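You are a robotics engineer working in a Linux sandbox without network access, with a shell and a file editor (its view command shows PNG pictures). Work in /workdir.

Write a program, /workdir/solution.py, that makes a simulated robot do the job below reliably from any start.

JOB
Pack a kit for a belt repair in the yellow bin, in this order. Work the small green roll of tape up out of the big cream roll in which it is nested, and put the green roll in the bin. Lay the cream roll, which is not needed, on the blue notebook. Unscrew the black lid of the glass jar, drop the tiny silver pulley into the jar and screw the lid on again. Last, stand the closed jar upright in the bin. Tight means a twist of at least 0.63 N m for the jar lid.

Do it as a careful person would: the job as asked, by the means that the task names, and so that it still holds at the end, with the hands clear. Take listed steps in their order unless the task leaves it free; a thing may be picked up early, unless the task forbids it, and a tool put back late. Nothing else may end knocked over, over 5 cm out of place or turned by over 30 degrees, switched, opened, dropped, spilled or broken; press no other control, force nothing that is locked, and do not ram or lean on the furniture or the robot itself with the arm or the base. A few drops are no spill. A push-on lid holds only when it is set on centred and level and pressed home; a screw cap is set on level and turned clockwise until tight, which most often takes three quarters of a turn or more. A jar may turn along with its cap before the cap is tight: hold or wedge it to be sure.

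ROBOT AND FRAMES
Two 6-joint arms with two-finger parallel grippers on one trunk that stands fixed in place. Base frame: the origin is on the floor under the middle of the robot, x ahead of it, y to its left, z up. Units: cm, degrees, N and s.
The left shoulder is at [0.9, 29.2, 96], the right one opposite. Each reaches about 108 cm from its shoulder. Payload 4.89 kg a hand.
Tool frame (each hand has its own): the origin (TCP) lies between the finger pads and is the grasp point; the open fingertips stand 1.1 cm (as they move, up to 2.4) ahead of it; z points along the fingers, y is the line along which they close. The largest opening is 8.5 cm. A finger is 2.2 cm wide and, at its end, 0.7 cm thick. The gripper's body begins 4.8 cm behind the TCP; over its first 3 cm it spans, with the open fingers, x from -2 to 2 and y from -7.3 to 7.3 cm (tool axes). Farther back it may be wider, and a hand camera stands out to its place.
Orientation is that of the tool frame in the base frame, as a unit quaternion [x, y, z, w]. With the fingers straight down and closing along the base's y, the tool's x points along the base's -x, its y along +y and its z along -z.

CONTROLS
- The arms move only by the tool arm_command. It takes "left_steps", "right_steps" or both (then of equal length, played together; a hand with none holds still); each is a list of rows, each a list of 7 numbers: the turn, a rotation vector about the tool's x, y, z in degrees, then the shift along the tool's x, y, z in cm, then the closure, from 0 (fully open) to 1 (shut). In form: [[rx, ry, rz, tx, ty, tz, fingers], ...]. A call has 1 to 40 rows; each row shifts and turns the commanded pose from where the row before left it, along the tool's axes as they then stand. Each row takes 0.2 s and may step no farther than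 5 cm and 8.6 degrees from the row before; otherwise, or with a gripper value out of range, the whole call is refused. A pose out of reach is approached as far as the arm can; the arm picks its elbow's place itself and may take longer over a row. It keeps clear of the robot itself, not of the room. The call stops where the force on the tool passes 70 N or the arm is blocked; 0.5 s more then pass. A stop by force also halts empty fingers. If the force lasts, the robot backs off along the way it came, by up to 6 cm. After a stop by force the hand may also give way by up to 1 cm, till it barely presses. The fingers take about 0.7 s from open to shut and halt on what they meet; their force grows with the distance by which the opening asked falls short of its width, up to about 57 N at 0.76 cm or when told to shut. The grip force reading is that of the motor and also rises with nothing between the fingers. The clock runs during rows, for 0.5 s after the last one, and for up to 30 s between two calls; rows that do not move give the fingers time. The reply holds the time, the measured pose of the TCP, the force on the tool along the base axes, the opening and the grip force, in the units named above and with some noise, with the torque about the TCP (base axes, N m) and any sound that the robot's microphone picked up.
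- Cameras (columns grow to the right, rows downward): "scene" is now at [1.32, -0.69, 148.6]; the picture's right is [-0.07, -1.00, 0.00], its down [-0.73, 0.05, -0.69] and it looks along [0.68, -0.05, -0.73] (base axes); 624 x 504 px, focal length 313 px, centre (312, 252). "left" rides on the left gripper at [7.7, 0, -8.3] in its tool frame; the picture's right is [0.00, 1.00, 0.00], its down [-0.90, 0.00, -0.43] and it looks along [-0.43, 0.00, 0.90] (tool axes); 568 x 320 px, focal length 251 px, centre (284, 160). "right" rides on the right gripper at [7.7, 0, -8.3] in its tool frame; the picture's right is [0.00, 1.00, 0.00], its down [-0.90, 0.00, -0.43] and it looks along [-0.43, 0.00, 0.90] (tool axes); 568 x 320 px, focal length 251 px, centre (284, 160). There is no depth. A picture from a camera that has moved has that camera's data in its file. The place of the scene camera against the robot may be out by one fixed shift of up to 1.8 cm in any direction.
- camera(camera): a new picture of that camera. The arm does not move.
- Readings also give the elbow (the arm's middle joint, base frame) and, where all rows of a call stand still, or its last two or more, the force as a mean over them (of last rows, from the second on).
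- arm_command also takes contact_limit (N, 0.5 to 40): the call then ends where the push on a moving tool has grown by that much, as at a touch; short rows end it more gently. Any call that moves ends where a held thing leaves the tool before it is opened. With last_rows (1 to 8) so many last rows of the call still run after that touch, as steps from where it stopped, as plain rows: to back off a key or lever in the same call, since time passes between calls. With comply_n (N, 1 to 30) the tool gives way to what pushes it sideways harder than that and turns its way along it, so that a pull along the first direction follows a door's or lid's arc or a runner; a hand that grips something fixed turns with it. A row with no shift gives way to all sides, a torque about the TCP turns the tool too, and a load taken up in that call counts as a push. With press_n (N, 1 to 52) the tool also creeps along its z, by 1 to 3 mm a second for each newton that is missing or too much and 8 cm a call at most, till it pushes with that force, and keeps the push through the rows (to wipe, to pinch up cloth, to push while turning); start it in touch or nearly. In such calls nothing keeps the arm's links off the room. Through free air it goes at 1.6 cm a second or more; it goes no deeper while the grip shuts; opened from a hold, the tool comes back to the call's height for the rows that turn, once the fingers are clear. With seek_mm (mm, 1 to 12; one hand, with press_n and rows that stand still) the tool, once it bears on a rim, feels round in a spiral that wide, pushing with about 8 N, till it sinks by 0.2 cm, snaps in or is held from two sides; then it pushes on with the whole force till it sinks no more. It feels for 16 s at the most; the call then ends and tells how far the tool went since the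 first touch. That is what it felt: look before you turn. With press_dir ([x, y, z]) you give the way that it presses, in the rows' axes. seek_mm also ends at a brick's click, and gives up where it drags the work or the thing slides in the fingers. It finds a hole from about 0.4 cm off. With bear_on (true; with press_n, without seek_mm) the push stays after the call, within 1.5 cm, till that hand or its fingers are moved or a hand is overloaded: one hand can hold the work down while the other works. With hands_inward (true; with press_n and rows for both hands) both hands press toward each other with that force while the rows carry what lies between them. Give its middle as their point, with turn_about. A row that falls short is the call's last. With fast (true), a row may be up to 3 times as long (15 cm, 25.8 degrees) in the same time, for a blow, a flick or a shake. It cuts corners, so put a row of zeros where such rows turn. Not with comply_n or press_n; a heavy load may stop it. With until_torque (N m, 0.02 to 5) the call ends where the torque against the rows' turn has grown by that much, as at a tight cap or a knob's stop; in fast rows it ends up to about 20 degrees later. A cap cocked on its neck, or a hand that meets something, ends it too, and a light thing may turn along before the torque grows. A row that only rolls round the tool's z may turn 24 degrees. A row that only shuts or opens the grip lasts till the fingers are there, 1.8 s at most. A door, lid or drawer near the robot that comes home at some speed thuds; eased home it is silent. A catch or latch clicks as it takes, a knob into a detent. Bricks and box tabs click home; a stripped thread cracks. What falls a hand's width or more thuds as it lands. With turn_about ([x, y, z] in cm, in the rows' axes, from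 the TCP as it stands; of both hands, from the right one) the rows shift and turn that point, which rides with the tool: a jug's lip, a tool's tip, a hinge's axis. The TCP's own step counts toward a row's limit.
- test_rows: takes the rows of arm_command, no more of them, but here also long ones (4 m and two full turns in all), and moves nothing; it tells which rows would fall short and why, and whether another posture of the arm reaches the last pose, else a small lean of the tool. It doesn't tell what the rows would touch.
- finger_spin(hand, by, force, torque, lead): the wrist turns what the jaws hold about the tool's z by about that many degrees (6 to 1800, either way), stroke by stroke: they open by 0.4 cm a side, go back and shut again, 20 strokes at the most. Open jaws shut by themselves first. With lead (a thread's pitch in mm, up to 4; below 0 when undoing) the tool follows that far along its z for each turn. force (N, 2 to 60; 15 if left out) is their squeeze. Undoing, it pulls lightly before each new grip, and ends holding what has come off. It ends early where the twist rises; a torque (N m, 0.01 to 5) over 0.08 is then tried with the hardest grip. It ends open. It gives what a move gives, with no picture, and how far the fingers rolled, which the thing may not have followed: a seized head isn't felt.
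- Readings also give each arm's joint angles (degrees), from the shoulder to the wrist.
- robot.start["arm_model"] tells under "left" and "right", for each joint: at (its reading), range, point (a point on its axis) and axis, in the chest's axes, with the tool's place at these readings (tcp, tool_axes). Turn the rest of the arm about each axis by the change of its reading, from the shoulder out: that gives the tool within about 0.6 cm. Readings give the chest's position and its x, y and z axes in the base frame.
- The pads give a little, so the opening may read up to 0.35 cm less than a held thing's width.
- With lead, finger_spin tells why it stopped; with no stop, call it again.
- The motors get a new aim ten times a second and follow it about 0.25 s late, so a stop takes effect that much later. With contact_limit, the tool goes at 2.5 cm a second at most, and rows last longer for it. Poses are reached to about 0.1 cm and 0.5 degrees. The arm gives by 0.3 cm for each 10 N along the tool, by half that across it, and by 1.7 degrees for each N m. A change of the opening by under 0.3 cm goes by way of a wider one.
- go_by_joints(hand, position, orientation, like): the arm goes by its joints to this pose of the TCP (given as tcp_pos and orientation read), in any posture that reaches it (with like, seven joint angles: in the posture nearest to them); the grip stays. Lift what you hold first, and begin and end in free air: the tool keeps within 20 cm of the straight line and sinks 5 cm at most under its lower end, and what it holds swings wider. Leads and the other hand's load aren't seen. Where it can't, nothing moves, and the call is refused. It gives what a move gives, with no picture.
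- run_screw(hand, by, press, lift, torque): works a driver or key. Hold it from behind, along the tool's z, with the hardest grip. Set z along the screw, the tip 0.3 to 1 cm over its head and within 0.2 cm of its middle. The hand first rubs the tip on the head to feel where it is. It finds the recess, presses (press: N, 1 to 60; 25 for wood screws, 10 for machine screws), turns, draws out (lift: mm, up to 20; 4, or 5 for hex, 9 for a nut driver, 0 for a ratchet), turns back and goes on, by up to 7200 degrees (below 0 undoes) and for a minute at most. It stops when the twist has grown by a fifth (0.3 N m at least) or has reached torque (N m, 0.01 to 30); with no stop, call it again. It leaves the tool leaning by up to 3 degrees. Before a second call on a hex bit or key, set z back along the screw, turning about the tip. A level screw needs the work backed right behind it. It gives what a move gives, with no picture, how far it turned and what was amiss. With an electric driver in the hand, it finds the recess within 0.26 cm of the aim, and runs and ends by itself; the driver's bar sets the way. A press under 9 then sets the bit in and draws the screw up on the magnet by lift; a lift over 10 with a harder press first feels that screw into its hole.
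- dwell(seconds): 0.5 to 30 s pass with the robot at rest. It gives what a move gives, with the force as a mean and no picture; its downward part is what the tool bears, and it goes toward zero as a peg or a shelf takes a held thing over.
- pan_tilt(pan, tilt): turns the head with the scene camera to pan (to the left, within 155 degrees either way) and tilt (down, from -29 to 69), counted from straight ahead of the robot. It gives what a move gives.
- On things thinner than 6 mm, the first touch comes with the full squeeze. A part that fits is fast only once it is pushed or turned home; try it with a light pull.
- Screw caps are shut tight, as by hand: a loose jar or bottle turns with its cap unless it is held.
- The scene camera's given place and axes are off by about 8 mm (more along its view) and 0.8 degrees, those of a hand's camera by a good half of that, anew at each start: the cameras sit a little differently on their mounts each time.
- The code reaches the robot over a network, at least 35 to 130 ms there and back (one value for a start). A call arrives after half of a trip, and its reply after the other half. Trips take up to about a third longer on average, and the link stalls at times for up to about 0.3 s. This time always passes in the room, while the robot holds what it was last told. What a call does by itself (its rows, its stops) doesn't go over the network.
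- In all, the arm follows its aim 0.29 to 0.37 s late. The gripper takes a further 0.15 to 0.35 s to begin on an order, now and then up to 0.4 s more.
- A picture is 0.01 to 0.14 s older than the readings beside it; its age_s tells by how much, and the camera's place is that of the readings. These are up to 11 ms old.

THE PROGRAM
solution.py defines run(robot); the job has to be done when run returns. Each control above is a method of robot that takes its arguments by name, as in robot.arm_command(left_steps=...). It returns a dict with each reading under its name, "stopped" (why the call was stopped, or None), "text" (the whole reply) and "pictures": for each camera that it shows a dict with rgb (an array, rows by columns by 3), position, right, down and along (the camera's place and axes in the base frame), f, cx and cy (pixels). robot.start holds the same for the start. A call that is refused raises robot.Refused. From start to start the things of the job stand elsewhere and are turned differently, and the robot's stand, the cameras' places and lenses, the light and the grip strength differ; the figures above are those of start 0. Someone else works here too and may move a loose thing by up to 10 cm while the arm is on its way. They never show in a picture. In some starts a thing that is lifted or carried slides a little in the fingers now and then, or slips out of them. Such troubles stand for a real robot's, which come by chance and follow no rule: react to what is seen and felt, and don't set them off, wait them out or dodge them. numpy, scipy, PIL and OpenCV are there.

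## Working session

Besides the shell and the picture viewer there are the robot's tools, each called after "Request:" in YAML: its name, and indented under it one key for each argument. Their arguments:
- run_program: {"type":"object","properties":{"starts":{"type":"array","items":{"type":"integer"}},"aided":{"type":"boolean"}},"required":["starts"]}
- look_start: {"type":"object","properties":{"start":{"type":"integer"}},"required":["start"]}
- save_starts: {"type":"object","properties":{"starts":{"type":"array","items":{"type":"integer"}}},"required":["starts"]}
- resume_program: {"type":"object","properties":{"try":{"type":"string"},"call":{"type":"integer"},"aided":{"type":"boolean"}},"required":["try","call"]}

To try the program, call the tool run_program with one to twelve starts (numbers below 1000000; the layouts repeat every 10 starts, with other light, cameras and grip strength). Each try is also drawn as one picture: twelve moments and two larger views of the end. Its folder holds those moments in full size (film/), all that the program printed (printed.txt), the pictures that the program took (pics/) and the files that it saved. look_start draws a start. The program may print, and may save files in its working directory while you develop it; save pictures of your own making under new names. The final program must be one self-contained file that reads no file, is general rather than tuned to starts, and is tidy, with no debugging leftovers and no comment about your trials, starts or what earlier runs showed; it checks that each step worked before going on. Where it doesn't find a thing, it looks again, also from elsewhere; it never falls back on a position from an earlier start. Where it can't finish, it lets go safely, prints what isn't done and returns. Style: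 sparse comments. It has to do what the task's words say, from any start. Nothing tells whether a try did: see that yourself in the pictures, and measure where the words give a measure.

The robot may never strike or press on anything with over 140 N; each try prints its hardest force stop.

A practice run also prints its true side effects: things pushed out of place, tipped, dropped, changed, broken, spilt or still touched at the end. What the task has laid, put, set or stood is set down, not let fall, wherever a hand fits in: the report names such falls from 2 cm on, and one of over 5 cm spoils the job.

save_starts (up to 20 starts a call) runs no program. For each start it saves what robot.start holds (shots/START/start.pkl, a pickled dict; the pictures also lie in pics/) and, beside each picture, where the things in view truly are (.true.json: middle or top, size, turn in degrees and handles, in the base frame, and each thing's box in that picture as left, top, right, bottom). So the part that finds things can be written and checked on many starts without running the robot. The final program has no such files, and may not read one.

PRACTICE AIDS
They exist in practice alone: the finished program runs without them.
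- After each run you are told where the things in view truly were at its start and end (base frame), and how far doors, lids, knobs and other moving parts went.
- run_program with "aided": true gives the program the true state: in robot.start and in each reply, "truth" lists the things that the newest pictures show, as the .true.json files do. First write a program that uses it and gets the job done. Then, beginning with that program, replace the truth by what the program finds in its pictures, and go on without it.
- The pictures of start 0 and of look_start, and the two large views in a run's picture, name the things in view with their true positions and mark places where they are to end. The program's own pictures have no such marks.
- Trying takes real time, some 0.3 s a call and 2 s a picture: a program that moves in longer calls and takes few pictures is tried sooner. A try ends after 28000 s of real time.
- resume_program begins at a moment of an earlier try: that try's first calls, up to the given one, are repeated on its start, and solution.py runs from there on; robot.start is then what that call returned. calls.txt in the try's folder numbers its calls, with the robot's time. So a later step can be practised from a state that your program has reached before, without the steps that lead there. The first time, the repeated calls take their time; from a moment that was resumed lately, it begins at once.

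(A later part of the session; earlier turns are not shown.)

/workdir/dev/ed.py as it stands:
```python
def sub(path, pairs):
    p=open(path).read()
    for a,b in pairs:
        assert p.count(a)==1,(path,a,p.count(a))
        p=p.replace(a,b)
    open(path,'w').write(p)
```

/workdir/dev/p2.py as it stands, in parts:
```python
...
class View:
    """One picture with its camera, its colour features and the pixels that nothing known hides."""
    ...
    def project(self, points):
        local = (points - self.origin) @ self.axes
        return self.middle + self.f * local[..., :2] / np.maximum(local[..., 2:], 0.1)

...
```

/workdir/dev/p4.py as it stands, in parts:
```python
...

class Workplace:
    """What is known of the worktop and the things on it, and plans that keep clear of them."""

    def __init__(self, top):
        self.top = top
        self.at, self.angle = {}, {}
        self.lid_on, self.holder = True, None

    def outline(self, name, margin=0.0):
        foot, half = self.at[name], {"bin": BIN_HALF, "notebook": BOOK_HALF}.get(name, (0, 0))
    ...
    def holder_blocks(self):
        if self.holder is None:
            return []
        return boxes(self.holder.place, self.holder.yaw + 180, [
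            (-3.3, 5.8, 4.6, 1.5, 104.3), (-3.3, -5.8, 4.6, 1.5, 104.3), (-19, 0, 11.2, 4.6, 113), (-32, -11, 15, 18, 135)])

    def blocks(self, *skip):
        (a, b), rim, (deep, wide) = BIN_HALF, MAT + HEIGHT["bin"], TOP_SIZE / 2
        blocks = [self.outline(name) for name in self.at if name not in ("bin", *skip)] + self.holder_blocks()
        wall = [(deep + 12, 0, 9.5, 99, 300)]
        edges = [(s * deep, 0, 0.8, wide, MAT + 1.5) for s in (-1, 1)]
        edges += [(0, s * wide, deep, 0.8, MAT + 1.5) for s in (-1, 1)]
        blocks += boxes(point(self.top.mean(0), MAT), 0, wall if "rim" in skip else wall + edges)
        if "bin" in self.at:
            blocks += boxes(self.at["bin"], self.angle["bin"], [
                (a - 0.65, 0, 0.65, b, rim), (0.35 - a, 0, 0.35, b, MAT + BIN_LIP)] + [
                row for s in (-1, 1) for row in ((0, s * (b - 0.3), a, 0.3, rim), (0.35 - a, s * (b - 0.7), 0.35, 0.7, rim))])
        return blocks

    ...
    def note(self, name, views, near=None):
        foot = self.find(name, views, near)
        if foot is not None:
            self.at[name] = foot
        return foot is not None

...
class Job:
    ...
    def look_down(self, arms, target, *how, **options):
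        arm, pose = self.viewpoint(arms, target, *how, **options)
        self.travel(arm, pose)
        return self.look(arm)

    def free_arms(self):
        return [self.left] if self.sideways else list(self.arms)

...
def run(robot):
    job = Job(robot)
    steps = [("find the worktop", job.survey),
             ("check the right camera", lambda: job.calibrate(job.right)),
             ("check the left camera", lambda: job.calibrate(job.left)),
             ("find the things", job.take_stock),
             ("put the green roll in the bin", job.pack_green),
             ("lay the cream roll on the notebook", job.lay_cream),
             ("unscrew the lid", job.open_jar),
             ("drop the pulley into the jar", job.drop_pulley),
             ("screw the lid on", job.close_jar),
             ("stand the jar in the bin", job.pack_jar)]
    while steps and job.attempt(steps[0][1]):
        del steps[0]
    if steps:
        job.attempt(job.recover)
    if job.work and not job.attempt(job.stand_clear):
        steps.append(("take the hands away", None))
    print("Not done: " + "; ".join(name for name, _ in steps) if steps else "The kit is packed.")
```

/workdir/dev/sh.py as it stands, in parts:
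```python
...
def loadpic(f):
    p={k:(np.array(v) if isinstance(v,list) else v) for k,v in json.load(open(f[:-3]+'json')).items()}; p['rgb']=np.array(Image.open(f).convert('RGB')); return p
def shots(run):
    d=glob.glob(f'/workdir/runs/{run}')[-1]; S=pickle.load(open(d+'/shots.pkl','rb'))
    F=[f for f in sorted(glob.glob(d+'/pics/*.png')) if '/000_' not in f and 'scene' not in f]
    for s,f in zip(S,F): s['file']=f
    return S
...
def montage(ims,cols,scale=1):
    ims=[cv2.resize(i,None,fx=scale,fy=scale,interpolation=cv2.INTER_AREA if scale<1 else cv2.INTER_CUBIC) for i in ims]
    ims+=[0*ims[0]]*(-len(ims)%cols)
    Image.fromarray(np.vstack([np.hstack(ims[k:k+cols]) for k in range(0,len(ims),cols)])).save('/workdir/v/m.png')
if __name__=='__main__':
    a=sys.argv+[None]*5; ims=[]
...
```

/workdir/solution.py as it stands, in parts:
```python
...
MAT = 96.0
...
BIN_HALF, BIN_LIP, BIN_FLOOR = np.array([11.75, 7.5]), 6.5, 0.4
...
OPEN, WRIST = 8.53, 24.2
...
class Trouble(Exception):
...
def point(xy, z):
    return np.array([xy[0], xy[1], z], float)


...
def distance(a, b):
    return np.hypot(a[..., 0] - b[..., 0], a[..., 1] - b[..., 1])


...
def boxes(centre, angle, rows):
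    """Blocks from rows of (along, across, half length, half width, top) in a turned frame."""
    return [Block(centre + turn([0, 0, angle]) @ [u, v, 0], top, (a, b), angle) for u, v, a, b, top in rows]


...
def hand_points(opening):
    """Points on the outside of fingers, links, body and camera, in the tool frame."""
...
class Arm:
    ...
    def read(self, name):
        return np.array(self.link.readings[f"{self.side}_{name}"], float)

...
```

Request:
run_program:
  starts: [2,4,5,6,8]
  aided: true

```text
start 2: the program ran to its end; ended at 226 s after 94 calls; force stops 0; side effects: none; picture: runs/027_start2/film.png
truly, at the start (base frame, cm): insulating tape middle [48.5, -9.9, 96.9], turned 180.0 degrees; parts bin middle [57.0, -23.8, 102.2], turned -90.0 degrees; masking tape middle [53.7, -0.8, 97.2], turned 180.0 degrees; notebook middle [71.7, 8.8, 96.6], turned -163.0 degrees; wash jar middle [65.9, 28.0, 100.9], turned -73.0 degrees; belt pulley middle [42.0, -14.7, 96.8], turned 26.0 degrees; motor bin top [57.0, -23.8, 96.4], turned -90.0 degrees; jar lid middle [65.9, 28.0, 105.4], turned -73.0 degrees
truly, at the end (base frame, cm): insulating tape middle [48.5, -9.9, 96.9], turned 180.0 degrees; parts bin middle [57.0, -23.8, 102.2], turned -90.0 degrees; masking tape middle [53.7, -0.8, 97.2], turned 180.0 degrees; notebook middle [71.7, 8.8, 96.6], turned -163.0 degrees; wash jar middle [65.9, 28.0, 100.9], turned -73.0 degrees; belt pulley middle [44.5, 2.3, 96.8], turned 43.0 degrees; motor bin top [57.0, -23.8, 96.4], turned -90.0 degrees
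truly, parts that move: top tool chest drawer slides from 0 (shut) to 375 (open) mm: 0 at the start, 0 to 0 on the way, 0 at the end; second tool chest drawer slides from 0 (shut) to 375 (open) mm: 0 at the start, 0 to 0 on the way, 0 at the end; third tool chest drawer slides from 0 (shut) to 375 (open) mm: 0 at the start, 0 to 0 on the way, 0 at the end; fourth tool chest drawer slides from 0 (shut) to 375 (open) mm: 0 at the start, 0 to 0 on the way, 0 at the end
front stopped in row 25 (right hand): the force on the tool changed by as much as was asked; the commanded pose now lies on the row's line, as far along as the tool got
rim True
pinch
fetch True

start 4: the program ran to its end; ended at 245 s after 93 calls; force stops 0; side effects: none; picture: runs/027_start4/film.png
truly, at the start (base frame, cm): insulating tape middle [52.0, 13.5, 96.9], turned 180.0 degrees; parts bin middle [66.4, -9.8, 102.2], turned -142.0 degrees; masking tape middle [52.0, 13.5, 97.2], turned 180.0 degrees; notebook middle [74.8, 20.5, 96.6], turned 86.0 degrees; wash jar middle [52.4, 33.1, 100.9], turned 14.0 degrees; belt pulley middle [60.9, 15.1, 96.8], turned 166.0 degrees; motor bin top [66.4, -9.8, 96.4], turned -142.0 degrees; jar lid middle [52.4, 33.1, 105.4], turned 14.0 degrees
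truly, at the end (base frame, cm): insulating tape middle [52.0, 13.5, 96.9], turned 180.0 degrees; parts bin middle [66.4, -9.8, 102.2], turned -142.0 degrees; masking tape middle [52.0, 13.5, 97.2], turned 180.0 degrees; notebook middle [74.8, 20.5, 96.6], turned 86.0 degrees; wash jar middle [52.4, 33.1, 100.9], turned 14.0 degrees; belt pulley middle [47.5, 4.4, 96.8], turned -139.0 degrees; jar lid middle [52.4, 33.1, 105.4], turned 14.0 degrees
truly, parts that move: top tool chest drawer slides from 0 (shut) to 375 (open) mm: 0 at the start, 0 to 0 on the way, 0 at the end; second tool chest drawer slides from 0 (shut) to 375 (open) mm: 0 at the start, 0 to 0 on the way, 0 at the end; third tool chest drawer slides from 0 (shut) to 375 (open) mm: 0 at the start, 0 to 0 on the way, 0 at the end; fourth tool chest drawer slides from 0 (shut) to 375 (open) mm: 0 at the start, 0 to 0 on the way, 0 at the end
front stopped in row 26 (left hand): the force on the tool changed by as much as was asked; the commanded pose now lies on the row's line, as far along as the tool got
rim True
pinch
fetch True

start 5: the program ran to its end; ended at 238 s after 95 calls; force stops 0; side effects: none; picture: runs/027_start5/film.png
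truly, at the start (base frame, cm): insulating tape middle [65.4, -6.8, 96.9], turned -180.0 degrees; parts bin middle [65.6, -30.2, 102.2], turned -92.0 degrees; masking tape middle [65.4, -6.1, 97.2], turned 180.0 degrees; notebook middle [80.1, -4.7, 96.6], turned 171.0 degrees; wash jar middle [65.3, 20.4, 100.9], turned 50.0 degrees; belt pulley middle [69.8, 8.8, 96.8], turned -82.0 degrees; motor bin top [65.6, -30.2, 96.4], turned -92.0 degrees; jar lid middle [65.3, 20.4, 105.4], turned 50.0 degrees
truly, at the end (base frame, cm): insulating tape middle [65.4, -6.8, 96.9], turned -180.0 degrees; parts bin middle [65.6, -30.2, 102.2], turned -92.0 degrees; masking tape middle [65.4, -6.1, 97.2], turned 180.0 degrees; notebook middle [80.1, -4.7, 96.6], turned 171.0 degrees; wash jar middle [65.3, 20.4, 100.9], turned 50.0 degrees; belt pulley middle [55.6, -4.4, 96.8], turned -78.0 degrees; motor bin top [65.6, -30.2, 96.4], turned -92.0 degrees
truly, parts that move: top tool chest drawer slides from 0 (shut) to 375 (open) mm: 0 at the start, 0 to 0 on the way, 0 at the end; second tool chest drawer slides from 0 (shut) to 375 (open) mm: 0 at the start, 0 to 0 on the way, 0 at the end; third tool chest drawer slides from 0 (shut) to 375 (open) mm: 0 at the start, 0 to 0 on the way, 0 at the end; fourth tool chest drawer slides from 0 (shut) to 375 (open) mm: 0 at the start, 0 to 0 on the way, 0 at the end
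front stopped in row 25 (left hand): the force on the tool changed by as much as was asked; the commanded pose now lies on the row's line, as far along as the tool got
rim True
pinch
fetch True

start 6: the program ran to its end; ended at 245 s after 93 calls; force stops 0; side effects: none; picture: runs/027_start6/film.png
truly, at the start (base frame, cm): insulating tape middle [58.7, 13.3, 96.9], turned -180.0 degrees; parts bin middle [67.4, -10.5, 102.2], turned 72.0 degrees; masking tape middle [50.0, 10.3, 97.2], turned -180.0 degrees; notebook middle [71.1, 14.7, 96.6], turned 173.0 degrees; wash jar middle [57.4, 28.3, 100.9], turned 32.0 degrees; belt pulley middle [46.9, 24.9, 96.8], turned -145.0 degrees; motor bin top [67.4, -10.5, 96.4], turned 72.0 degrees; jar lid middle [57.4, 28.3, 105.4], turned 32.0 degrees
truly, at the end (base frame, cm): insulating tape middle [58.7, 13.3, 96.9], turned -180.0 degrees; parts bin middle [67.4, -10.5, 102.2], turned 72.0 degrees; masking tape middle [50.0, 10.3, 97.2], turned -180.0 degrees; notebook middle [71.1, 14.7, 96.6], turned 173.0 degrees; wash jar middle [57.4, 28.3, 100.9], turned 32.0 degrees; belt pulley middle [49.3, 0.1, 96.8], turned -29.0 degrees; jar lid middle [57.4, 28.3, 105.4], turned 32.0 degrees
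truly, parts that move: top tool chest drawer slides from 0 (shut) to 375 (open) mm: 0 at the start, 0 to 0 on the way, 0 at the end; second tool chest drawer slides from 0 (shut) to 375 (open) mm: 0 at the start, 0 to 0 on the way, 0 at the end; third tool chest drawer slides from 0 (shut) to 375 (open) mm: 0 at the start, 0 to 0 on the way, 0 at the end; fourth tool chest drawer slides from 0 (shut) to 375 (open) mm: 0 at the start, 0 to 0 on the way, 0 at the end
left stopped in row 27 (left hand): the force on the tool changed by as much as was asked; the commanded pose now lies on the row's line, as far along as the tool got
rim True
pinch
fetch True

start 8: the program ran to its end; ended at 210 s after 87 calls; force stops 0; side effects: none; picture: runs/027_start8/film.png
truly, at the start (base frame, cm): insulating tape middle [52.0, -14.8, 96.9], turned 179.0 degrees; parts bin middle [58.0, -28.6, 102.2], turned 100.0 degrees; masking tape middle [52.0, -6.0, 97.2], turned 180.0 degrees; notebook middle [71.9, 5.0, 96.6], turned 122.0 degrees; wash jar middle [60.0, 19.7, 100.9], turned 22.0 degrees; belt pulley middle [49.7, 7.1, 96.8], turned -76.0 degrees; motor bin top [58.0, -28.6, 96.4], turned 100.0 degrees; jar lid middle [60.0, 19.7, 105.4], turned 22.0 degrees
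truly, at the end (base frame, cm): insulating tape middle [52.0, -14.8, 96.9], turned 179.0 degrees; parts bin middle [58.0, -28.6, 102.2], turned 100.0 degrees; masking tape middle [52.0, -6.0, 97.2], turned 180.0 degrees; notebook middle [71.9, 5.0, 96.6], turned 122.0 degrees; wash jar middle [60.0, 19.7, 100.9], turned 22.0 degrees; belt pulley middle [42.9, -2.6, 96.8], turned -73.0 degrees; motor bin top [58.0, -28.6, 96.4], turned 100.0 degrees; jar lid middle [60.0, 19.7, 105.4], turned 22.0 degrees
truly, parts that move: top tool chest drawer slides from 0 (shut) to 375 (open) mm: 0 at the start, 0 to 0 on the way, 0 at the end; second tool chest drawer slides from 0 (shut) to 375 (open) mm: 0 at the start, 0 to 0 on the way, 0 at the end; third tool chest drawer slides from 0 (shut) to 375 (open) mm: 0 at the start, 0 to 0 on the way, 0 at the end; fourth tool chest drawer slides from 0 (shut) to 375 (open) mm: 0 at the start, 0 to 0 on the way, 0 at the end
Trouble: the fingers missed the pulley
Trouble: the right hand was stopped: stopped in row 16 (right hand): the force on the tool changed by as much as was asked; the commanded pose now lies on the row's line, as far along as the tool got
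rim False
fetch True
```

```bash
cd /workdir; grep -v "find \(bin\|notebook\|cream\|jar\)" runs/027_start8/log.txt | grep -B4 "TROUBLE" | cut -c1-170; cat dev/build.sh; dev/build.sh final; wc -l solution.py; awk 'length>120{print FILENAME": "FNR": "length": "$0}' dev/p[1-4].py; python3 -m pyflakes solution.py 2>&1 | head; python3 - <<'E'
import ast,re
s=open('/workdir/solution.py').read(); t=ast.parse(s)
names=set()
for n in ast.walk(t):
    if isinstance(n,(ast.FunctionDef,ast.ClassDef)): names.add(n.name)
    if isinstance(n,ast.Name) and isinstance(n.ctx,ast.Store) and n.id.isupper(): names.add(n.id)
    if isinstance(n,ast.Attribute) and isinstance(n.ctx,ast.Store): names.add(n.attr)
print([n for n in names if len(re.findall(r'\b'+n+r'\b',s))<2])
E
```

```text
41 91s to_rim>take>close_in>fingers r [ 49.84   7.04 113.04] F [0.1, 0.2, 0.0] w 3.49 g 0.1  
42 97s to_rim>take>close_in>feel_to r [ 49.75   7.14 101.12] F [-0.4, 0.1, 0.7] w 3.49 g 0.0  
43 100s to_rim>take>close_in r [49.71  7.24 98.5 ] F [0.5, -0.6, -0.2] w 3.49 g 0.0  
44 102s to_rim>take>fingers r [49.71  7.24 98.51] F [-0.1, 0.6, -0.1] w 0.01 g 46.4  
TROUBLE the fingers missed the pulley
--
66 154s to_rim>put_down>set_down>withdraw>fingers r [ 41.8  -16.36 112.94] F [-0.3, -0.2, -0.3] w 8.5 g 0.0  
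67 158s to_rim>travel r [ 44.79 -16.44 113.05] F [-0.3, -1.3, -0.5] w 8.5 g 0.1  
68 159s to_rim>fingers r [ 44.79 -16.43 113.05] F [-1.3, 0.6, -0.3] w 0.02 g 38.6  
69 166s to_rim>feel_to r [ 44.54 -16.41 100.12] F [-0.5, -0.7, 1.5] w 0.02 g 38.1 stopped in row 16 (right hand): touch 
TROUBLE the right hand was stopped: stopped in row 16 (right hand): the force on the tool changed by as much as was asked; the commanded pose now lies on the row's line, 
#!/bin/sh
cd /workdir/dev
if [ "$1" = final ]; then cat p1.py p2.py p3.py p4.py > ../solution.py; else cat p1.py p2.py p3.py p4.py dbg.py > ../solution.py; fi
python3 -m py_compile ../solution.py && rm -rf ../__pycache__ && wc -l ../solution.py
1374 ../solution.py
1374 solution.py
dev/p4.py: 35: 124:             (-3.3, 5.8, 4.6, 1.5, 104.3), (-3.3, -5.8, 4.6, 1.5, 104.3), (-19, 0, 11.2, 4.6, 113), (-32, -11, 15, 18, 135)])
dev/p4.py: 47: 126:                 row for s in (-1, 1) for row in ((0, s * (b - 0.3), a, 0.3, rim), (0.35 - a, s * (b - 0.7), 0.35, 0.7, rim))])
dev/p4.py: 203: 125:         plan = self.work.plan(ways, spots, hand_points(OPEN)[::4], self.work.blocks(), -0.25 * distance(spots, target), yaws)
dev/p4.py: 227: 121:         targets += [point(middle + [x, y], MAT) for x, y in ((-8, 18), (10, 18), (10, 0), (-8, 0), (-8, -18), (10, -18))]
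dev/p4.py: 233: 123:                 if distance(target, work.at[name]) < 6 or work.note(name, self.look_down(self.free_arms(), work.at[name])):
python3.13: No module named pyflakes
['run']
```

```bash
cd /workdir/dev; cat > /tmp/e.py <<'E'
from ed import sub
sub('p4.py',[('''        return boxes(self.holder.place, self.holder.yaw + 180, [
            (-3.3, 5.8, 4.6, 1.5, 104.3), (-3.3, -5.8, 4.6, 1.5, 104.3), (-19, 0, 11.2, 4.6, 113), (-32, -11, 15, 18, 135)])
''','''        fingers = [(-3.3, side, 4.6, 1.5, 104.3) for side in (5.8, -5.8)]
        hand, forearm = (-19, 0, 11.2, 4.6, 113), (-32, -11, 15, 18, 135)
        return boxes(self.holder.place, self.holder.yaw + 180, fingers + [hand, forearm])
'''),
('''            blocks += boxes(self.at["bin"], self.angle["bin"], [
                (a - 0.65, 0, 0.65, b, rim), (0.35 - a, 0, 0.35, b, MAT + BIN_LIP)] + [
                row for s in (-1, 1) for row in ((0, s * (b - 0.3), a, 0.3, rim), (0.35 - a, s * (b - 0.7), 0.35, 0.7, rim))])
''','''            ends = [(a - 0.65, 0, 0.65, b, rim), (0.35 - a, 0, 0.35, b, MAT + BIN_LIP)]
            sides = [(0, s * (b - 0.3), a, 0.3, rim) for s in (-1, 1)]
            posts = [(0.35 - a, s * (b - 0.7), 0.35, 0.7, rim) for s in (-1, 1)]
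            blocks += boxes(self.at["bin"], self.angle["bin"], ends + sides + posts)
'''),
('''        plan = self.work.plan(ways, spots, hand_points(OPEN)[::4], self.work.blocks(), -0.25 * distance(spots, target), yaws)
''','''        merit = -0.25 * distance(spots, target)
        plan = self.work.plan(ways, spots, hand_points(OPEN)[::4], self.work.blocks(), merit, yaws)
'''),
('''        targets += [point(middle + [x, y], MAT) for x, y in ((-8, 18), (10, 18), (10, 0), (-8, 0), (-8, -18), (10, -18))]
''','''        targets += [point(middle + way, MAT) for way in ((-8, 18), (10, 18), (10, 0), (-8, 0), (-8, -18), (10, -18))]
'''),
('''                if distance(target, work.at[name]) < 6 or work.note(name, self.look_down(self.free_arms(), work.at[name])):
                    return work.at[name]
''','''                seen = work.at[name]
                if distance(target, seen) < 6 or work.note(name, self.look_down(self.free_arms(), seen)):
                    return work.at[name]
'''),
('''class Workplace:
''','''class Places(dict):
    def __missing__(self, name):
        raise Trouble(f"the place of the {name} is not known")


class Workplace:
'''),
('self.at, self.angle = {}, {}','self.at, self.angle = Places(), {}'),
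('''             ("stand the jar in the bin", job.pack_jar)]
''','''             ("stand the jar in the bin", job.pack_jar),
             ("see that the cream roll still lies on the notebook", job.lay_cream)]
''')])
E
PYTHONPATH=. python3 /tmp/e.py; ./build.sh final; cd ..; awk 'length>120{print FNR": "length}' solution.py; grep -n "#" solution.py; grep -n "open(\|truth\|pickle\|os\.\|start[0-9]" solution.py; sed -n '/^class Job/,/^    def take_stock/p' solution.py | head -20
```

```text
1384 ../solution.py
858:    # Looking
969:    # Moving
1109:    # Things that have tipped over
1146:    # The jar
1211:    # The steps of the job
class Job:
    def __init__(self, robot):
        self.link = Link(robot)
        self.arms = self.left, self.right = Arm(self.link, "left"), Arm(self.link, "right")
        self.work, self.views, self.failures, self.slipped = None, [], 0, set()
        self.sideways = self.holding = False

    # Looking

    def look(self, arm, past_load=True):
        view = View(self.link.picture(arm.side), arm.mount, arm.opening)
        loaded = [other for other in self.arms if other.load and past_load]
        bodies = [other.place + other.load_points() @ other.axes.T for other in loaded]
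        bodies += [other.place + hand_points(other.opening) @ other.axes.T for other in loaded if other is not arm]
        self.views = [view.without(bodies)]
        return self.views

    def viewpoint(self, arms, target, height=36, leans=(12, 22), yaws=range(0, 360, 30)):
        spots = grid(around(target, 18), 3, MAT + height).reshape(-1, 3)
        ways = [(arm, CAMERA_AT, lean) for arm in arms for lean in leans]
```

```bash
cd /workdir; cp solution.py dev/final_028.py; md5sum solution.py
```

```text
624bc6af8b809e29ddaee5952a286991  solution.py
```

Request:
run_program:
  starts: [71,72,73,74,75,76,78,79,80,87,91,93]
  aided: false

```text
start 71: the program ran to its end; ended at 575 s after 205 calls; force stops 0; side effects: none; picture: runs/028_start71/film.png
truly, at the start (base frame, cm): insulating tape middle [52.0, 1.3, 96.9], turned 180.0 degrees; parts bin middle [60.8, -23.1, 102.2], turned -170.0 degrees; masking tape middle [52.0, 1.3, 97.2], turned 180.0 degrees; notebook middle [69.9, 4.9, 96.6], turned -28.0 degrees; wash jar middle [46.2, 15.3, 100.9], turned -47.0 degrees; belt pulley middle [69.2, 20.4, 96.8], turned -27.0 degrees; jar lid middle [46.2, 15.3, 105.4], turned -47.0 degrees
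truly, at the end (base frame, cm): parts bin middle [60.8, -23.1, 102.2], turned -170.0 degrees; masking tape middle [70.6, 4.3, 98.4], turned 116.0 degrees; notebook middle [69.9, 4.9, 96.6], turned -28.0 degrees; wash jar middle [62.2, -24.6, 101.3], turned -74.0 degrees; motor bin top [60.8, -23.1, 96.4], turned -170.0 degrees; jar lid middle [62.2, -24.6, 105.8], turned -176.0 degrees
truly, parts that move: top tool chest drawer slides from 0 (shut) to 375 (open) mm: 0 at the start, 0 to 0 on the way, 0 at the end; second tool chest drawer slides from 0 (shut) to 375 (open) mm: 0 at the start, 0 to 0 on the way, 0 at the end; third tool chest drawer slides from 0 (shut) to 375 (open) mm: 0 at the start, 0 to 0 on the way, 0 at the end; fourth tool chest drawer slides from 0 (shut) to 375 (open) mm: 0 at the start, 0 to 0 on the way, 0 at the end
The kit is packed.

start 72: the program ran to its end; ended at 628 s after 223 calls; force stops 0; side effects: none; picture: runs/028_start72/film.png
truly, at the start (base frame, cm): insulating tape middle [48.5, -9.9, 96.9], turned 180.0 degrees; parts bin middle [57.0, -23.8, 102.2], turned -90.0 degrees; masking tape middle [53.7, -0.8, 97.2], turned 180.0 degrees; notebook middle [71.7, 8.8, 96.6], turned -163.0 degrees; wash jar middle [65.9, 28.0, 100.9], turned -73.0 degrees; belt pulley middle [42.0, -14.7, 96.8], turned 26.0 degrees; motor bin top [57.0, -23.8, 96.4], turned -90.0 degrees; jar lid middle [65.9, 28.0, 105.4], turned -73.0 degrees
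truly, at the end (base frame, cm): insulating tape middle [50.0, -23.9, 97.3], turned 83.0 degrees; parts bin middle [57.0, -23.8, 102.2], turned -90.0 degrees; masking tape middle [72.2, 8.9, 98.4], turned 126.0 degrees; notebook middle [71.7, 8.8, 96.6], turned -163.0 degrees; wash jar middle [58.6, -23.9, 101.3], turned -92.0 degrees; belt pulley middle [58.3, -24.1, 97.6], turned 67.0 degrees; motor bin top [57.0, -23.8, 96.4], turned -90.0 degrees; jar lid middle [58.6, -23.9, 105.8], turned -156.0 degrees
truly, parts that move: top tool chest drawer slides from 0 (shut) to 375 (open) mm: 0 at the start, 0 to 0 on the way, 0 at the end; second tool chest drawer slides from 0 (shut) to 375 (open) mm: 0 at the start, 0 to 0 on the way, 0 at the end; third tool chest drawer slides from 0 (shut) to 375 (open) mm: 0 at the start, 0 to 0 on the way, 0 at the end; fourth tool chest drawer slides from 0 (shut) to 375 (open) mm: 0 at the start, 0 to 0 on the way, 0 at the end
The kit is packed.

start 73: the program ran to its end; ended at 891 s after 320 calls; force stops 0; side effects: none; picture: runs/028_start73/film.png
truly, at the start (base frame, cm): insulating tape middle [57.0, 14.1, 96.9], turned 180.0 degrees; parts bin middle [67.9, -12.6, 102.2], turned 115.0 degrees; masking tape middle [57.0, 14.1, 97.2], turned 180.0 degrees; notebook middle [80.0, 27.1, 96.6], turned -53.0 degrees; wash jar middle [49.7, 34.2, 100.9], turned 164.0 degrees; belt pulley middle [67.7, 15.7, 96.8], turned 109.0 degrees; motor bin top [67.9, -12.6, 96.4], turned 115.0 degrees; jar lid middle [49.7, 34.2, 105.4], turned 164.0 degrees
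truly, at the end (base frame, cm): insulating tape middle [70.7, -14.0, 97.3], turned 99.0 degrees; parts bin middle [64.3, -16.7, 102.2], turned 115.0 degrees; masking tape middle [80.2, 26.5, 98.4], turned 143.0 degrees; notebook middle [80.0, 27.1, 96.6], turned -53.0 degrees; wash jar middle [63.1, -17.4, 101.3], turned 62.0 degrees
truly, parts that move: top tool chest drawer slides from 0 (shut) to 375 (open) mm: 0 at the start, 0 to 0 on the way, 0 at the end; second tool chest drawer slides from 0 (shut) to 375 (open) mm: 0 at the start, 0 to 0 on the way, 0 at the end; third tool chest drawer slides from 0 (shut) to 375 (open) mm: 0 at the start, 0 to 0 on the way, 0 at the end; fourth tool chest drawer slides from 0 (shut) to 375 (open) mm: 0 at the start, 0 to 0 on the way, 0 at the end
Trouble: the green left the fingers
Trouble: the pulley left the fingers
The kit is packed.

start 74: the program ran to its end; ended at 662 s after 239 calls; force stops 0; side effects: none; picture: runs/028_start74/film.png
truly, at the start (base frame, cm): insulating tape middle [52.0, 13.5, 96.9], turned 180.0 degrees; parts bin middle [66.4, -9.8, 102.2], turned -142.0 degrees; masking tape middle [52.0, 13.5, 97.2], turned 180.0 degrees; notebook middle [74.8, 20.5, 96.6], turned 86.0 degrees; wash jar middle [52.4, 33.1, 100.9], turned 14.0 degrees; belt pulley middle [60.9, 15.1, 96.8], turned 166.0 degrees; jar lid middle [52.4, 33.1, 105.4], turned 14.0 degrees
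truly, at the end (base frame, cm): insulating tape middle [57.9, -7.0, 97.3], turned -157.0 degrees; parts bin middle [62.0, -12.6, 102.2], turned -142.0 degrees; masking tape middle [74.8, 21.2, 98.4], turned -170.0 degrees; notebook middle [74.8, 20.5, 96.6], turned 86.0 degrees; wash jar middle [63.2, -14.1, 101.3], turned -59.0 degrees
truly, parts that move: top tool chest drawer slides from 0 (shut) to 375 (open) mm: 0 at the start, 0 to 0 on the way, 0 at the end; second tool chest drawer slides from 0 (shut) to 375 (open) mm: 0 at the start, 0 to 0 on the way, 0 at the end; third tool chest drawer slides from 0 (shut) to 375 (open) mm: 0 at the start, 0 to 0 on the way, 0 at the end; fourth tool chest drawer slides from 0 (shut) to 375 (open) mm: 0 at the start, 0 to 0 on the way, 0 at the end
Trouble: something is under the jar
The kit is packed.

start 75: the program ran to its end; ended at 593 s after 215 calls; force stops 0; side effects: none; picture: runs/028_start75/film.png
truly, at the start (base frame, cm): insulating tape middle [65.4, -6.8, 96.9], turned -180.0 degrees; parts bin middle [65.6, -30.2, 102.2], turned -92.0 degrees; masking tape middle [65.4, -6.1, 97.2], turned 180.0 degrees; notebook middle [80.1, -4.7, 96.6], turned 171.0 degrees; wash jar middle [65.3, 20.4, 100.9], turned 50.0 degrees; belt pulley middle [69.8, 8.8, 96.8], turned -82.0 degrees; motor bin top [65.6, -30.2, 96.4], turned -92.0 degrees; jar lid middle [65.3, 20.4, 105.4], turned 50.0 degrees
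truly, at the end (base frame, cm): insulating tape middle [58.4, -30.1, 97.3], turned 90.0 degrees; parts bin middle [65.6, -30.2, 102.2], turned -92.0 degrees; masking tape middle [80.0, -4.7, 98.4], turned -93.0 degrees; notebook middle [80.1, -4.7, 96.6], turned 171.0 degrees; wash jar middle [67.2, -30.4, 101.3], turned 63.0 degrees; belt pulley middle [67.3, -30.3, 97.6], turned -37.0 degrees; motor bin top [65.6, -30.2, 96.4], turned -92.0 degrees
truly, parts that move: top tool chest drawer slides from 0 (shut) to 375 (open) mm: 0 at the start, 0 to 0 on the way, 0 at the end; second tool chest drawer slides from 0 (shut) to 375 (open) mm: 0 at the start, 0 to 0 on the way, 0 at the end; third tool chest drawer slides from 0 (shut) to 375 (open) mm: 0 at the start, 0 to 0 on the way, 0 at the end; fourth tool chest drawer slides from 0 (shut) to 375 (open) mm: 0 at the start, 0 to 0 on the way, 0 at the end
The kit is packed.

start 76: the program ran to its end; ended at 613 s after 220 calls; force stops 0; side effects: none; picture: runs/028_start76/film.png
truly, at the start (base frame, cm): insulating tape middle [58.8, 13.3, 96.9], turned 180.0 degrees; parts bin middle [67.4, -10.5, 102.2], turned 72.0 degrees; masking tape middle [50.0, 10.3, 97.2], turned 180.0 degrees; notebook middle [71.1, 14.7, 96.6], turned 173.0 degrees; wash jar middle [57.4, 28.3, 100.9], turned 32.0 degrees; belt pulley middle [46.9, 24.9, 96.8], turned -145.0 degrees; motor bin top [67.4, -10.5, 96.4], turned 72.0 degrees; jar lid middle [57.4, 28.3, 105.4], turned 32.0 degrees
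truly, at the end (base frame, cm): insulating tape middle [74.5, -12.9, 97.3], turned 93.0 degrees; parts bin middle [67.4, -10.5, 102.2], turned 72.0 degrees; masking tape middle [71.0, 14.6, 98.4], turned 162.0 degrees; notebook middle [71.1, 14.7, 96.6], turned 173.0 degrees; wash jar middle [66.3, -10.4, 101.3], turned 44.0 degrees
truly, parts that move: top tool chest drawer slides from 0 (shut) to 375 (open) mm: 0 at the start, 0 to 0 on the way, 0 at the end; second tool chest drawer slides from 0 (shut) to 375 (open) mm: 0 at the start, 0 to 0 on the way, 0 at the end; third tool chest drawer slides from 0 (shut) to 375 (open) mm: 0 at the start, 0 to 0 on the way, 0 at the end; fourth tool chest drawer slides from 0 (shut) to 375 (open) mm: 0 at the start, 0 to 0 on the way, 0 at the end
Trouble: the jar has slid down in the fingers
Trouble: the jar has slid down in the fingers
The kit is packed.

start 78: the program ran to its end; ended at 559 s after 194 calls; force stops 0; side effects: none; picture: runs/028_start78/film.png
truly, at the start (base frame, cm): insulating tape middle [52.0, -14.8, 96.9], turned 179.0 degrees; parts bin middle [58.0, -28.6, 102.2], turned 101.0 degrees; masking tape middle [52.0, -5.9, 97.2], turned 180.0 degrees; notebook middle [71.9, 5.0, 96.6], turned 122.0 degrees; wash jar middle [60.0, 19.7, 100.9], turned 22.0 degrees; belt pulley middle [49.7, 7.1, 96.8], turned -75.0 degrees; motor bin top [58.0, -28.6, 96.4], turned 101.0 degrees; jar lid middle [60.0, 19.7, 105.4], turned 22.0 degrees; top tool chest drawer middle [51.7, -5.0, 87.2], slid to 0.0 (shut 0.0, open 37.5)
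truly, at the end (base frame, cm): insulating tape middle [65.0, -27.1, 97.3], turned -122.0 degrees; parts bin middle [58.0, -28.6, 102.2], turned 101.0 degrees; masking tape middle [71.3, 5.4, 98.4], turned -83.0 degrees; notebook middle [71.9, 5.0, 96.6], turned 122.0 degrees; wash jar middle [56.5, -28.9, 101.3], turned -81.0 degrees; motor bin top [58.0, -28.6, 96.4], turned 101.0 degrees; jar lid middle [56.5, -28.9, 105.8], turned -169.0 degrees
truly, parts that move: top tool chest drawer slides from 0 (shut) to 375 (open) mm: 0 at the start, 0 to 0 on the way, 0 at the end; second tool chest drawer slides from 0 (shut) to 375 (open) mm: 0 at the start, 0 to 0 on the way, 0 at the end; third tool chest drawer slides from 0 (shut) to 375 (open) mm: 0 at the start, 0 to 0 on the way, 0 at the end; fourth tool chest drawer slides from 0 (shut) to 375 (open) mm: 0 at the start, 0 to 0 on the way, 0 at the end
The kit is packed.

start 79: the program ran to its end; ended at 699 s after 252 calls; force stops 0; side effects: none; picture: runs/028_start79/film.png
truly, at the start (base frame, cm): insulating tape middle [65.3, 4.0, 96.9], turned -180.0 degrees; parts bin middle [71.3, -17.4, 102.2], turned -88.0 degrees; masking tape middle [64.6, 4.0, 97.2], turned 180.0 degrees; notebook middle [81.5, 5.0, 96.6], turned 180.0 degrees; wash jar middle [61.1, 26.9, 100.9], turned -134.0 degrees; belt pulley middle [51.0, 30.5, 96.8], turned -135.0 degrees; motor bin top [71.3, -17.4, 96.4], turned -88.0 degrees; jar lid middle [61.1, 26.9, 105.4], turned -134.0 degrees
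truly, at the end (base frame, cm): insulating tape middle [64.3, -17.5, 97.3], turned -93.0 degrees; parts bin middle [71.3, -17.4, 102.2], turned -88.0 degrees; masking tape middle [81.2, 4.9, 98.4], turned -108.0 degrees; notebook middle [81.5, 5.0, 96.6], turned 180.0 degrees; wash jar middle [72.8, -17.4, 101.3], turned -123.0 degrees; belt pulley middle [72.7, -17.4, 97.6], turned 148.0 degrees; motor bin top [71.3, -17.4, 96.4], turned -88.0 degrees
truly, parts that move: top tool chest drawer slides from 0 (shut) to 375 (open) mm: 0 at the start, 0 to 0 on the way, 0 at the end; second tool chest drawer slides from 0 (shut) to 375 (open) mm: 0 at the start, 0 to 0 on the way, 0 at the end; third tool chest drawer slides from 0 (shut) to 375 (open) mm: 0 at the start, 0 to 0 on the way, 0 at the end; fourth tool chest drawer slides from 0 (shut) to 375 (open) mm: 0 at the start, 0 to 0 on the way, 0 at the end
Trouble: the fingers missed the pulley
The kit is packed.

start 80: the program ran to its end; ended at 541 s after 188 calls; force stops 0; side effects: none; picture: runs/028_start80/film.png
truly, at the start (base frame, cm): insulating tape middle [53.8, 8.0, 96.9], turned 180.0 degrees; parts bin middle [53.6, -18.5, 102.2], turned -128.0 degrees; masking tape middle [45.0, 5.0, 97.2], turned 180.0 degrees; notebook middle [72.2, 12.7, 96.6], turned -105.0 degrees; wash jar middle [44.8, 22.1, 100.9], turned -156.0 degrees; belt pulley middle [50.6, 13.0, 96.8], turned 81.0 degrees; motor bin top [53.6, -18.5, 96.4], turned -128.0 degrees; jar lid middle [44.8, 22.1, 105.4], turned -156.0 degrees
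truly, at the end (base frame, cm): insulating tape middle [48.0, -14.1, 97.3], turned -164.0 degrees; parts bin middle [53.6, -18.5, 102.2], turned -128.0 degrees; masking tape middle [72.1, 12.5, 98.4], turned -170.0 degrees; notebook middle [72.2, 12.7, 96.6], turned -105.0 degrees; wash jar middle [54.9, -19.7, 101.3], turned 167.0 degrees; belt pulley middle [54.7, -19.7, 97.6], turned -104.0 degrees; motor bin top [53.6, -18.5, 96.4], turned -128.0 degrees; jar lid middle [54.9, -19.7, 105.8], turned 70.0 degrees
truly, parts that move: top tool chest drawer slides from 0 (shut) to 375 (open) mm: 0 at the start, 0 to 0 on the way, 0 at the end; second tool chest drawer slides from 0 (shut) to 375 (open) mm: 0 at the start, 0 to 0 on the way, 0 at the end; third tool chest drawer slides from 0 (shut) to 375 (open) mm: 0 at the start, 0 to 0 on the way, 0 at the end; fourth tool chest drawer slides from 0 (shut) to 375 (open) mm: 0 at the start, 0 to 0 on the way, 0 at the end
The kit is packed.

start 87: the program ran to its end; ended at 609 s after 220 calls; force stops 0; side effects: none; picture: runs/028_start87/film.png
truly, at the start (base frame, cm): insulating tape middle [52.0, -0.6, 96.9], turned -180.0 degrees; parts bin middle [60.5, -22.9, 102.2], turned 98.0 degrees; masking tape middle [52.0, -0.6, 97.2], turned -180.0 degrees; notebook middle [72.4, 2.3, 96.6], turned -148.0 degrees; wash jar middle [60.2, 19.3, 100.9], turned 15.0 degrees; belt pulley middle [49.1, 16.1, 96.8], turned -77.0 degrees; motor bin top [60.5, -22.9, 96.4], turned 98.0 degrees; jar lid middle [60.2, 19.3, 105.4], turned 15.0 degrees; top tool chest drawer middle [51.7, -10.0, 87.2], slid to 0.0 (shut 0.0, open 37.5)
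truly, at the end (base frame, cm): insulating tape middle [67.7, -22.0, 97.3], turned 79.0 degrees; parts bin middle [60.5, -22.9, 102.2], turned 98.0 degrees; masking tape middle [72.4, 2.2, 98.4], turned 105.0 degrees; notebook middle [72.4, 2.3, 96.6], turned -148.0 degrees; wash jar middle [58.9, -22.8, 101.3], turned -143.0 degrees; belt pulley middle [59.0, -22.6, 97.6], turned -144.0 degrees; motor bin top [60.5, -22.9, 96.4], turned 98.0 degrees; jar lid middle [58.9, -22.8, 105.8], turned 120.0 degrees
truly, parts that move: top tool chest drawer slides from 0 (shut) to 375 (open) mm: 0 at the start, 0 to 0 on the way, 0 at the end; second tool chest drawer slides from 0 (shut) to 375 (open) mm: 0 at the start, 0 to 0 on the way, 0 at the end; third tool chest drawer slides from 0 (shut) to 375 (open) mm: 0 at the start, 0 to 0 on the way, 0 at the end; fourth tool chest drawer slides from 0 (shut) to 375 (open) mm: 0 at the start, 0 to 0 on the way, 0 at the end
Trouble: the fingers missed the green
The kit is packed.

start 91: the program ran to its end; ended at 566 s after 200 calls; force stops 0; side effects: none; picture: runs/028_start91/film.png
truly, at the start (base frame, cm): insulating tape middle [52.0, 1.3, 96.9], turned 180.0 degrees; parts bin middle [60.8, -23.1, 102.2], turned -170.0 degrees; masking tape middle [52.0, 1.3, 97.2], turned 180.0 degrees; notebook middle [69.9, 4.9, 96.6], turned -28.0 degrees; wash jar middle [46.2, 15.3, 100.9], turned -47.0 degrees; belt pulley middle [69.2, 20.4, 96.8], turned -27.0 degrees; jar lid middle [46.2, 15.3, 105.4], turned -47.0 degrees
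truly, at the end (base frame, cm): insulating tape middle [59.5, -16.2, 97.3], turned -13.0 degrees; parts bin middle [60.8, -23.1, 102.2], turned -170.0 degrees; masking tape middle [70.5, 4.5, 98.4], turned 115.0 degrees; notebook middle [69.9, 4.9, 96.6], turned -28.0 degrees; wash jar middle [60.9, -24.5, 101.3], turned -83.0 degrees; belt pulley middle [60.7, -24.1, 97.6], turned 2.0 degrees; motor bin top [60.8, -23.1, 96.4], turned -170.0 degrees; jar lid middle [60.9, -24.5, 105.8], turned -179.0 degrees
truly, parts that move: top tool chest drawer slides from 0 (shut) to 375 (open) mm: 0 at the start, 0 to 0 on the way, 0 at the end; second tool chest drawer slides from 0 (shut) to 375 (open) mm: 0 at the start, 0 to 0 on the way, 0 at the end; third tool chest drawer slides from 0 (shut) to 375 (open) mm: 0 at the start, 0 to 0 on the way, 0 at the end; fourth tool chest drawer slides from 0 (shut) to 375 (open) mm: 0 at the start, 0 to 0 on the way, 0 at the end
The kit is packed.

start 93: the program ran to its end; ended at 613 s after 225 calls; force stops 0; side effects: none; picture: runs/028_start93/film.png
truly, at the start (base frame, cm): insulating tape middle [57.0, 14.1, 96.9], turned 180.0 degrees; parts bin middle [67.9, -12.6, 102.2], turned 115.0 degrees; masking tape middle [57.0, 14.1, 97.2], turned 180.0 degrees; notebook middle [80.0, 27.1, 96.6], turned -53.0 degrees; wash jar middle [49.7, 34.2, 100.9], turned 164.0 degrees; belt pulley middle [67.7, 15.7, 96.8], turned 109.0 degrees; motor bin top [67.9, -12.6, 96.4], turned 115.0 degrees; jar lid middle [49.7, 34.2, 105.4], turned 164.0 degrees
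truly, at the end (base frame, cm): insulating tape middle [80.9, -4.4, 97.3], turned 14.0 degrees; parts bin middle [74.2, -7.7, 102.2], turned 116.0 degrees; masking tape middle [80.4, 26.8, 98.4], turned 145.0 degrees; notebook middle [80.0, 27.1, 96.6], turned -53.0 degrees; wash jar middle [72.9, -8.3, 101.3], turned 28.0 degrees
truly, parts that move: top tool chest drawer slides from 0 (shut) to 375 (open) mm: 0 at the start, 0 to 0 on the way, 0 at the end; second tool chest drawer slides from 0 (shut) to 375 (open) mm: 0 at the start, 0 to 0 on the way, 0 at the end; third tool chest drawer slides from 0 (shut) to 375 (open) mm: 0 at the start, 0 to 0 on the way, 0 at the end; fourth tool chest drawer slides from 0 (shut) to 375 (open) mm: 0 at the start, 0 to 0 on the way, 0 at the end
The kit is packed.
```

```bash
cd /workdir; tail -42 runs/028_start74/calls.txt | cut -c1-200; ls runs/028_start74/pics | grep png | tail -22 | tr '\n' ' '; cat runs/028_start74/pics/$(ls runs/028_start74/pics | grep json | tail -1); ls runs/028_start74 runs/028_start74/film
```

```text
198 555.7 s arm_command
199 557.7 s arm_command
200 557.8 s camera
201 558.0 s camera
202 560.9 s arm_command
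203 563.6 s arm_command
204 563.7 s camera
205 566.9 s arm_command
206 570.0 s arm_command
207 576.8 s arm_command
208 578.5 s arm_command
209 579.9 s arm_command
210 582.3 s arm_command
211 586.8 s arm_command
212 586.9 s camera
213 591.2 s arm_command
214 591.3 s camera
215 594.7 s arm_command
216 594.9 s camera
217 599.6 s arm_command
218 601.4 s arm_command
219 604.7 s arm_command
220 607.0 s arm_command
221 611.4 s arm_command
222 614.6 s arm_command
223 616.4 s arm_command
224 616.5 s camera
225 616.7 s camera
226 619.5 s arm_command
227 626.2 s arm_command
228 629.4 s arm_command
229 630.7 s arm_command
230 633.3 s arm_command
231 637.1 s arm_command
232 637.2 s camera
233 643.1 s arm_command
234 645.3 s arm_command
235 647.0 s arm_command
236 653.3 s arm_command
237 653.4 s camera
238 660.0 s arm_command
239 661.8 s arm_command
149_left.png 152_left.png 157_left.png 176_left.png 179_left.png 194_left.png 196_left.png 198_left.png 205_left.png 217_right.png 228_right.png 230_right.png 240_right.png 241_left.png 244_right.png 253_right.png 255_right.png 257_right.png 266_right.png 267_left.png 274_right.png 280_left.png {"position": [74.79, 21.07, 131.92], "right": [-0.8677, -0.4972, 0.0004], "down": [-0.4835, 0.8441, 0.2316], "along": [-0.1155, 0.2007, -0.9729], "f": 250.8, "cx": 284.0, "cy": 160.0, "age_s": 0.026}runs/028_start74:
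calls.txt
film
film.png
pics
printed.txt
solution.py

runs/028_start74/film:
00_0s.png
01_31s.png
02_62s.png
03_93s.png
04_124s.png
05_158s.png
06_206s.png
07_259s.png
08_322s.png
09_410s.png
10_549s.png
11_662s.png
```

```bash
cd /workdir/dev; cat > chk.py <<'E'
exec(open('sh.py').read().split('if __name__')[0])
rows=[]
for d in sorted(glob.glob(f'/workdir/runs/{sys.argv[1]}_*'))[int(sys.argv[2]):int(sys.argv[3])]:
    F=sorted(glob.glob(d+'/pics/*.png'))[3:]; P=[loadpic(f) for f in F]
    side=max(k for k,p in enumerate(P) if p['along'][2]>-.6 and p['position'][2]<115)
    high=[k for k,p in enumerate(P[:side]) if abs(p['position'][2]-126)<.8]
    ims=[]
    for k,(w,h) in ((high[-1],(150,150)),(side,(320,320)),(len(P)-2,(300,300)),(len(P)-1,(220,220))):
        v=View(P[k]); 
        c=v.project(point(v.origin,98)) if k!=side else np.array([284,160])
        x0=int(np.clip(c[0]-w/2,0,568-w)); y0=int(np.clip(c[1]-h/2,0,320-h))
        im=cv2.resize((255*(P[k]['rgb'][y0:y0+h,x0:x0+w]/255.)**.75).astype(np.uint8),(240,240),interpolation=cv2.INTER_AREA if w>240 else cv2.INTER_CUBIC)
        cv2.putText(im,d.split('start')[-1]+' '+F[k].split('/')[-1][:-4],(3,12),0,.4,(255,255,0)); ims.append(im)
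    rows+=ims
montage(rows,8)
E
python3 chk.py 028 0 12
```

```text
(no output)
```

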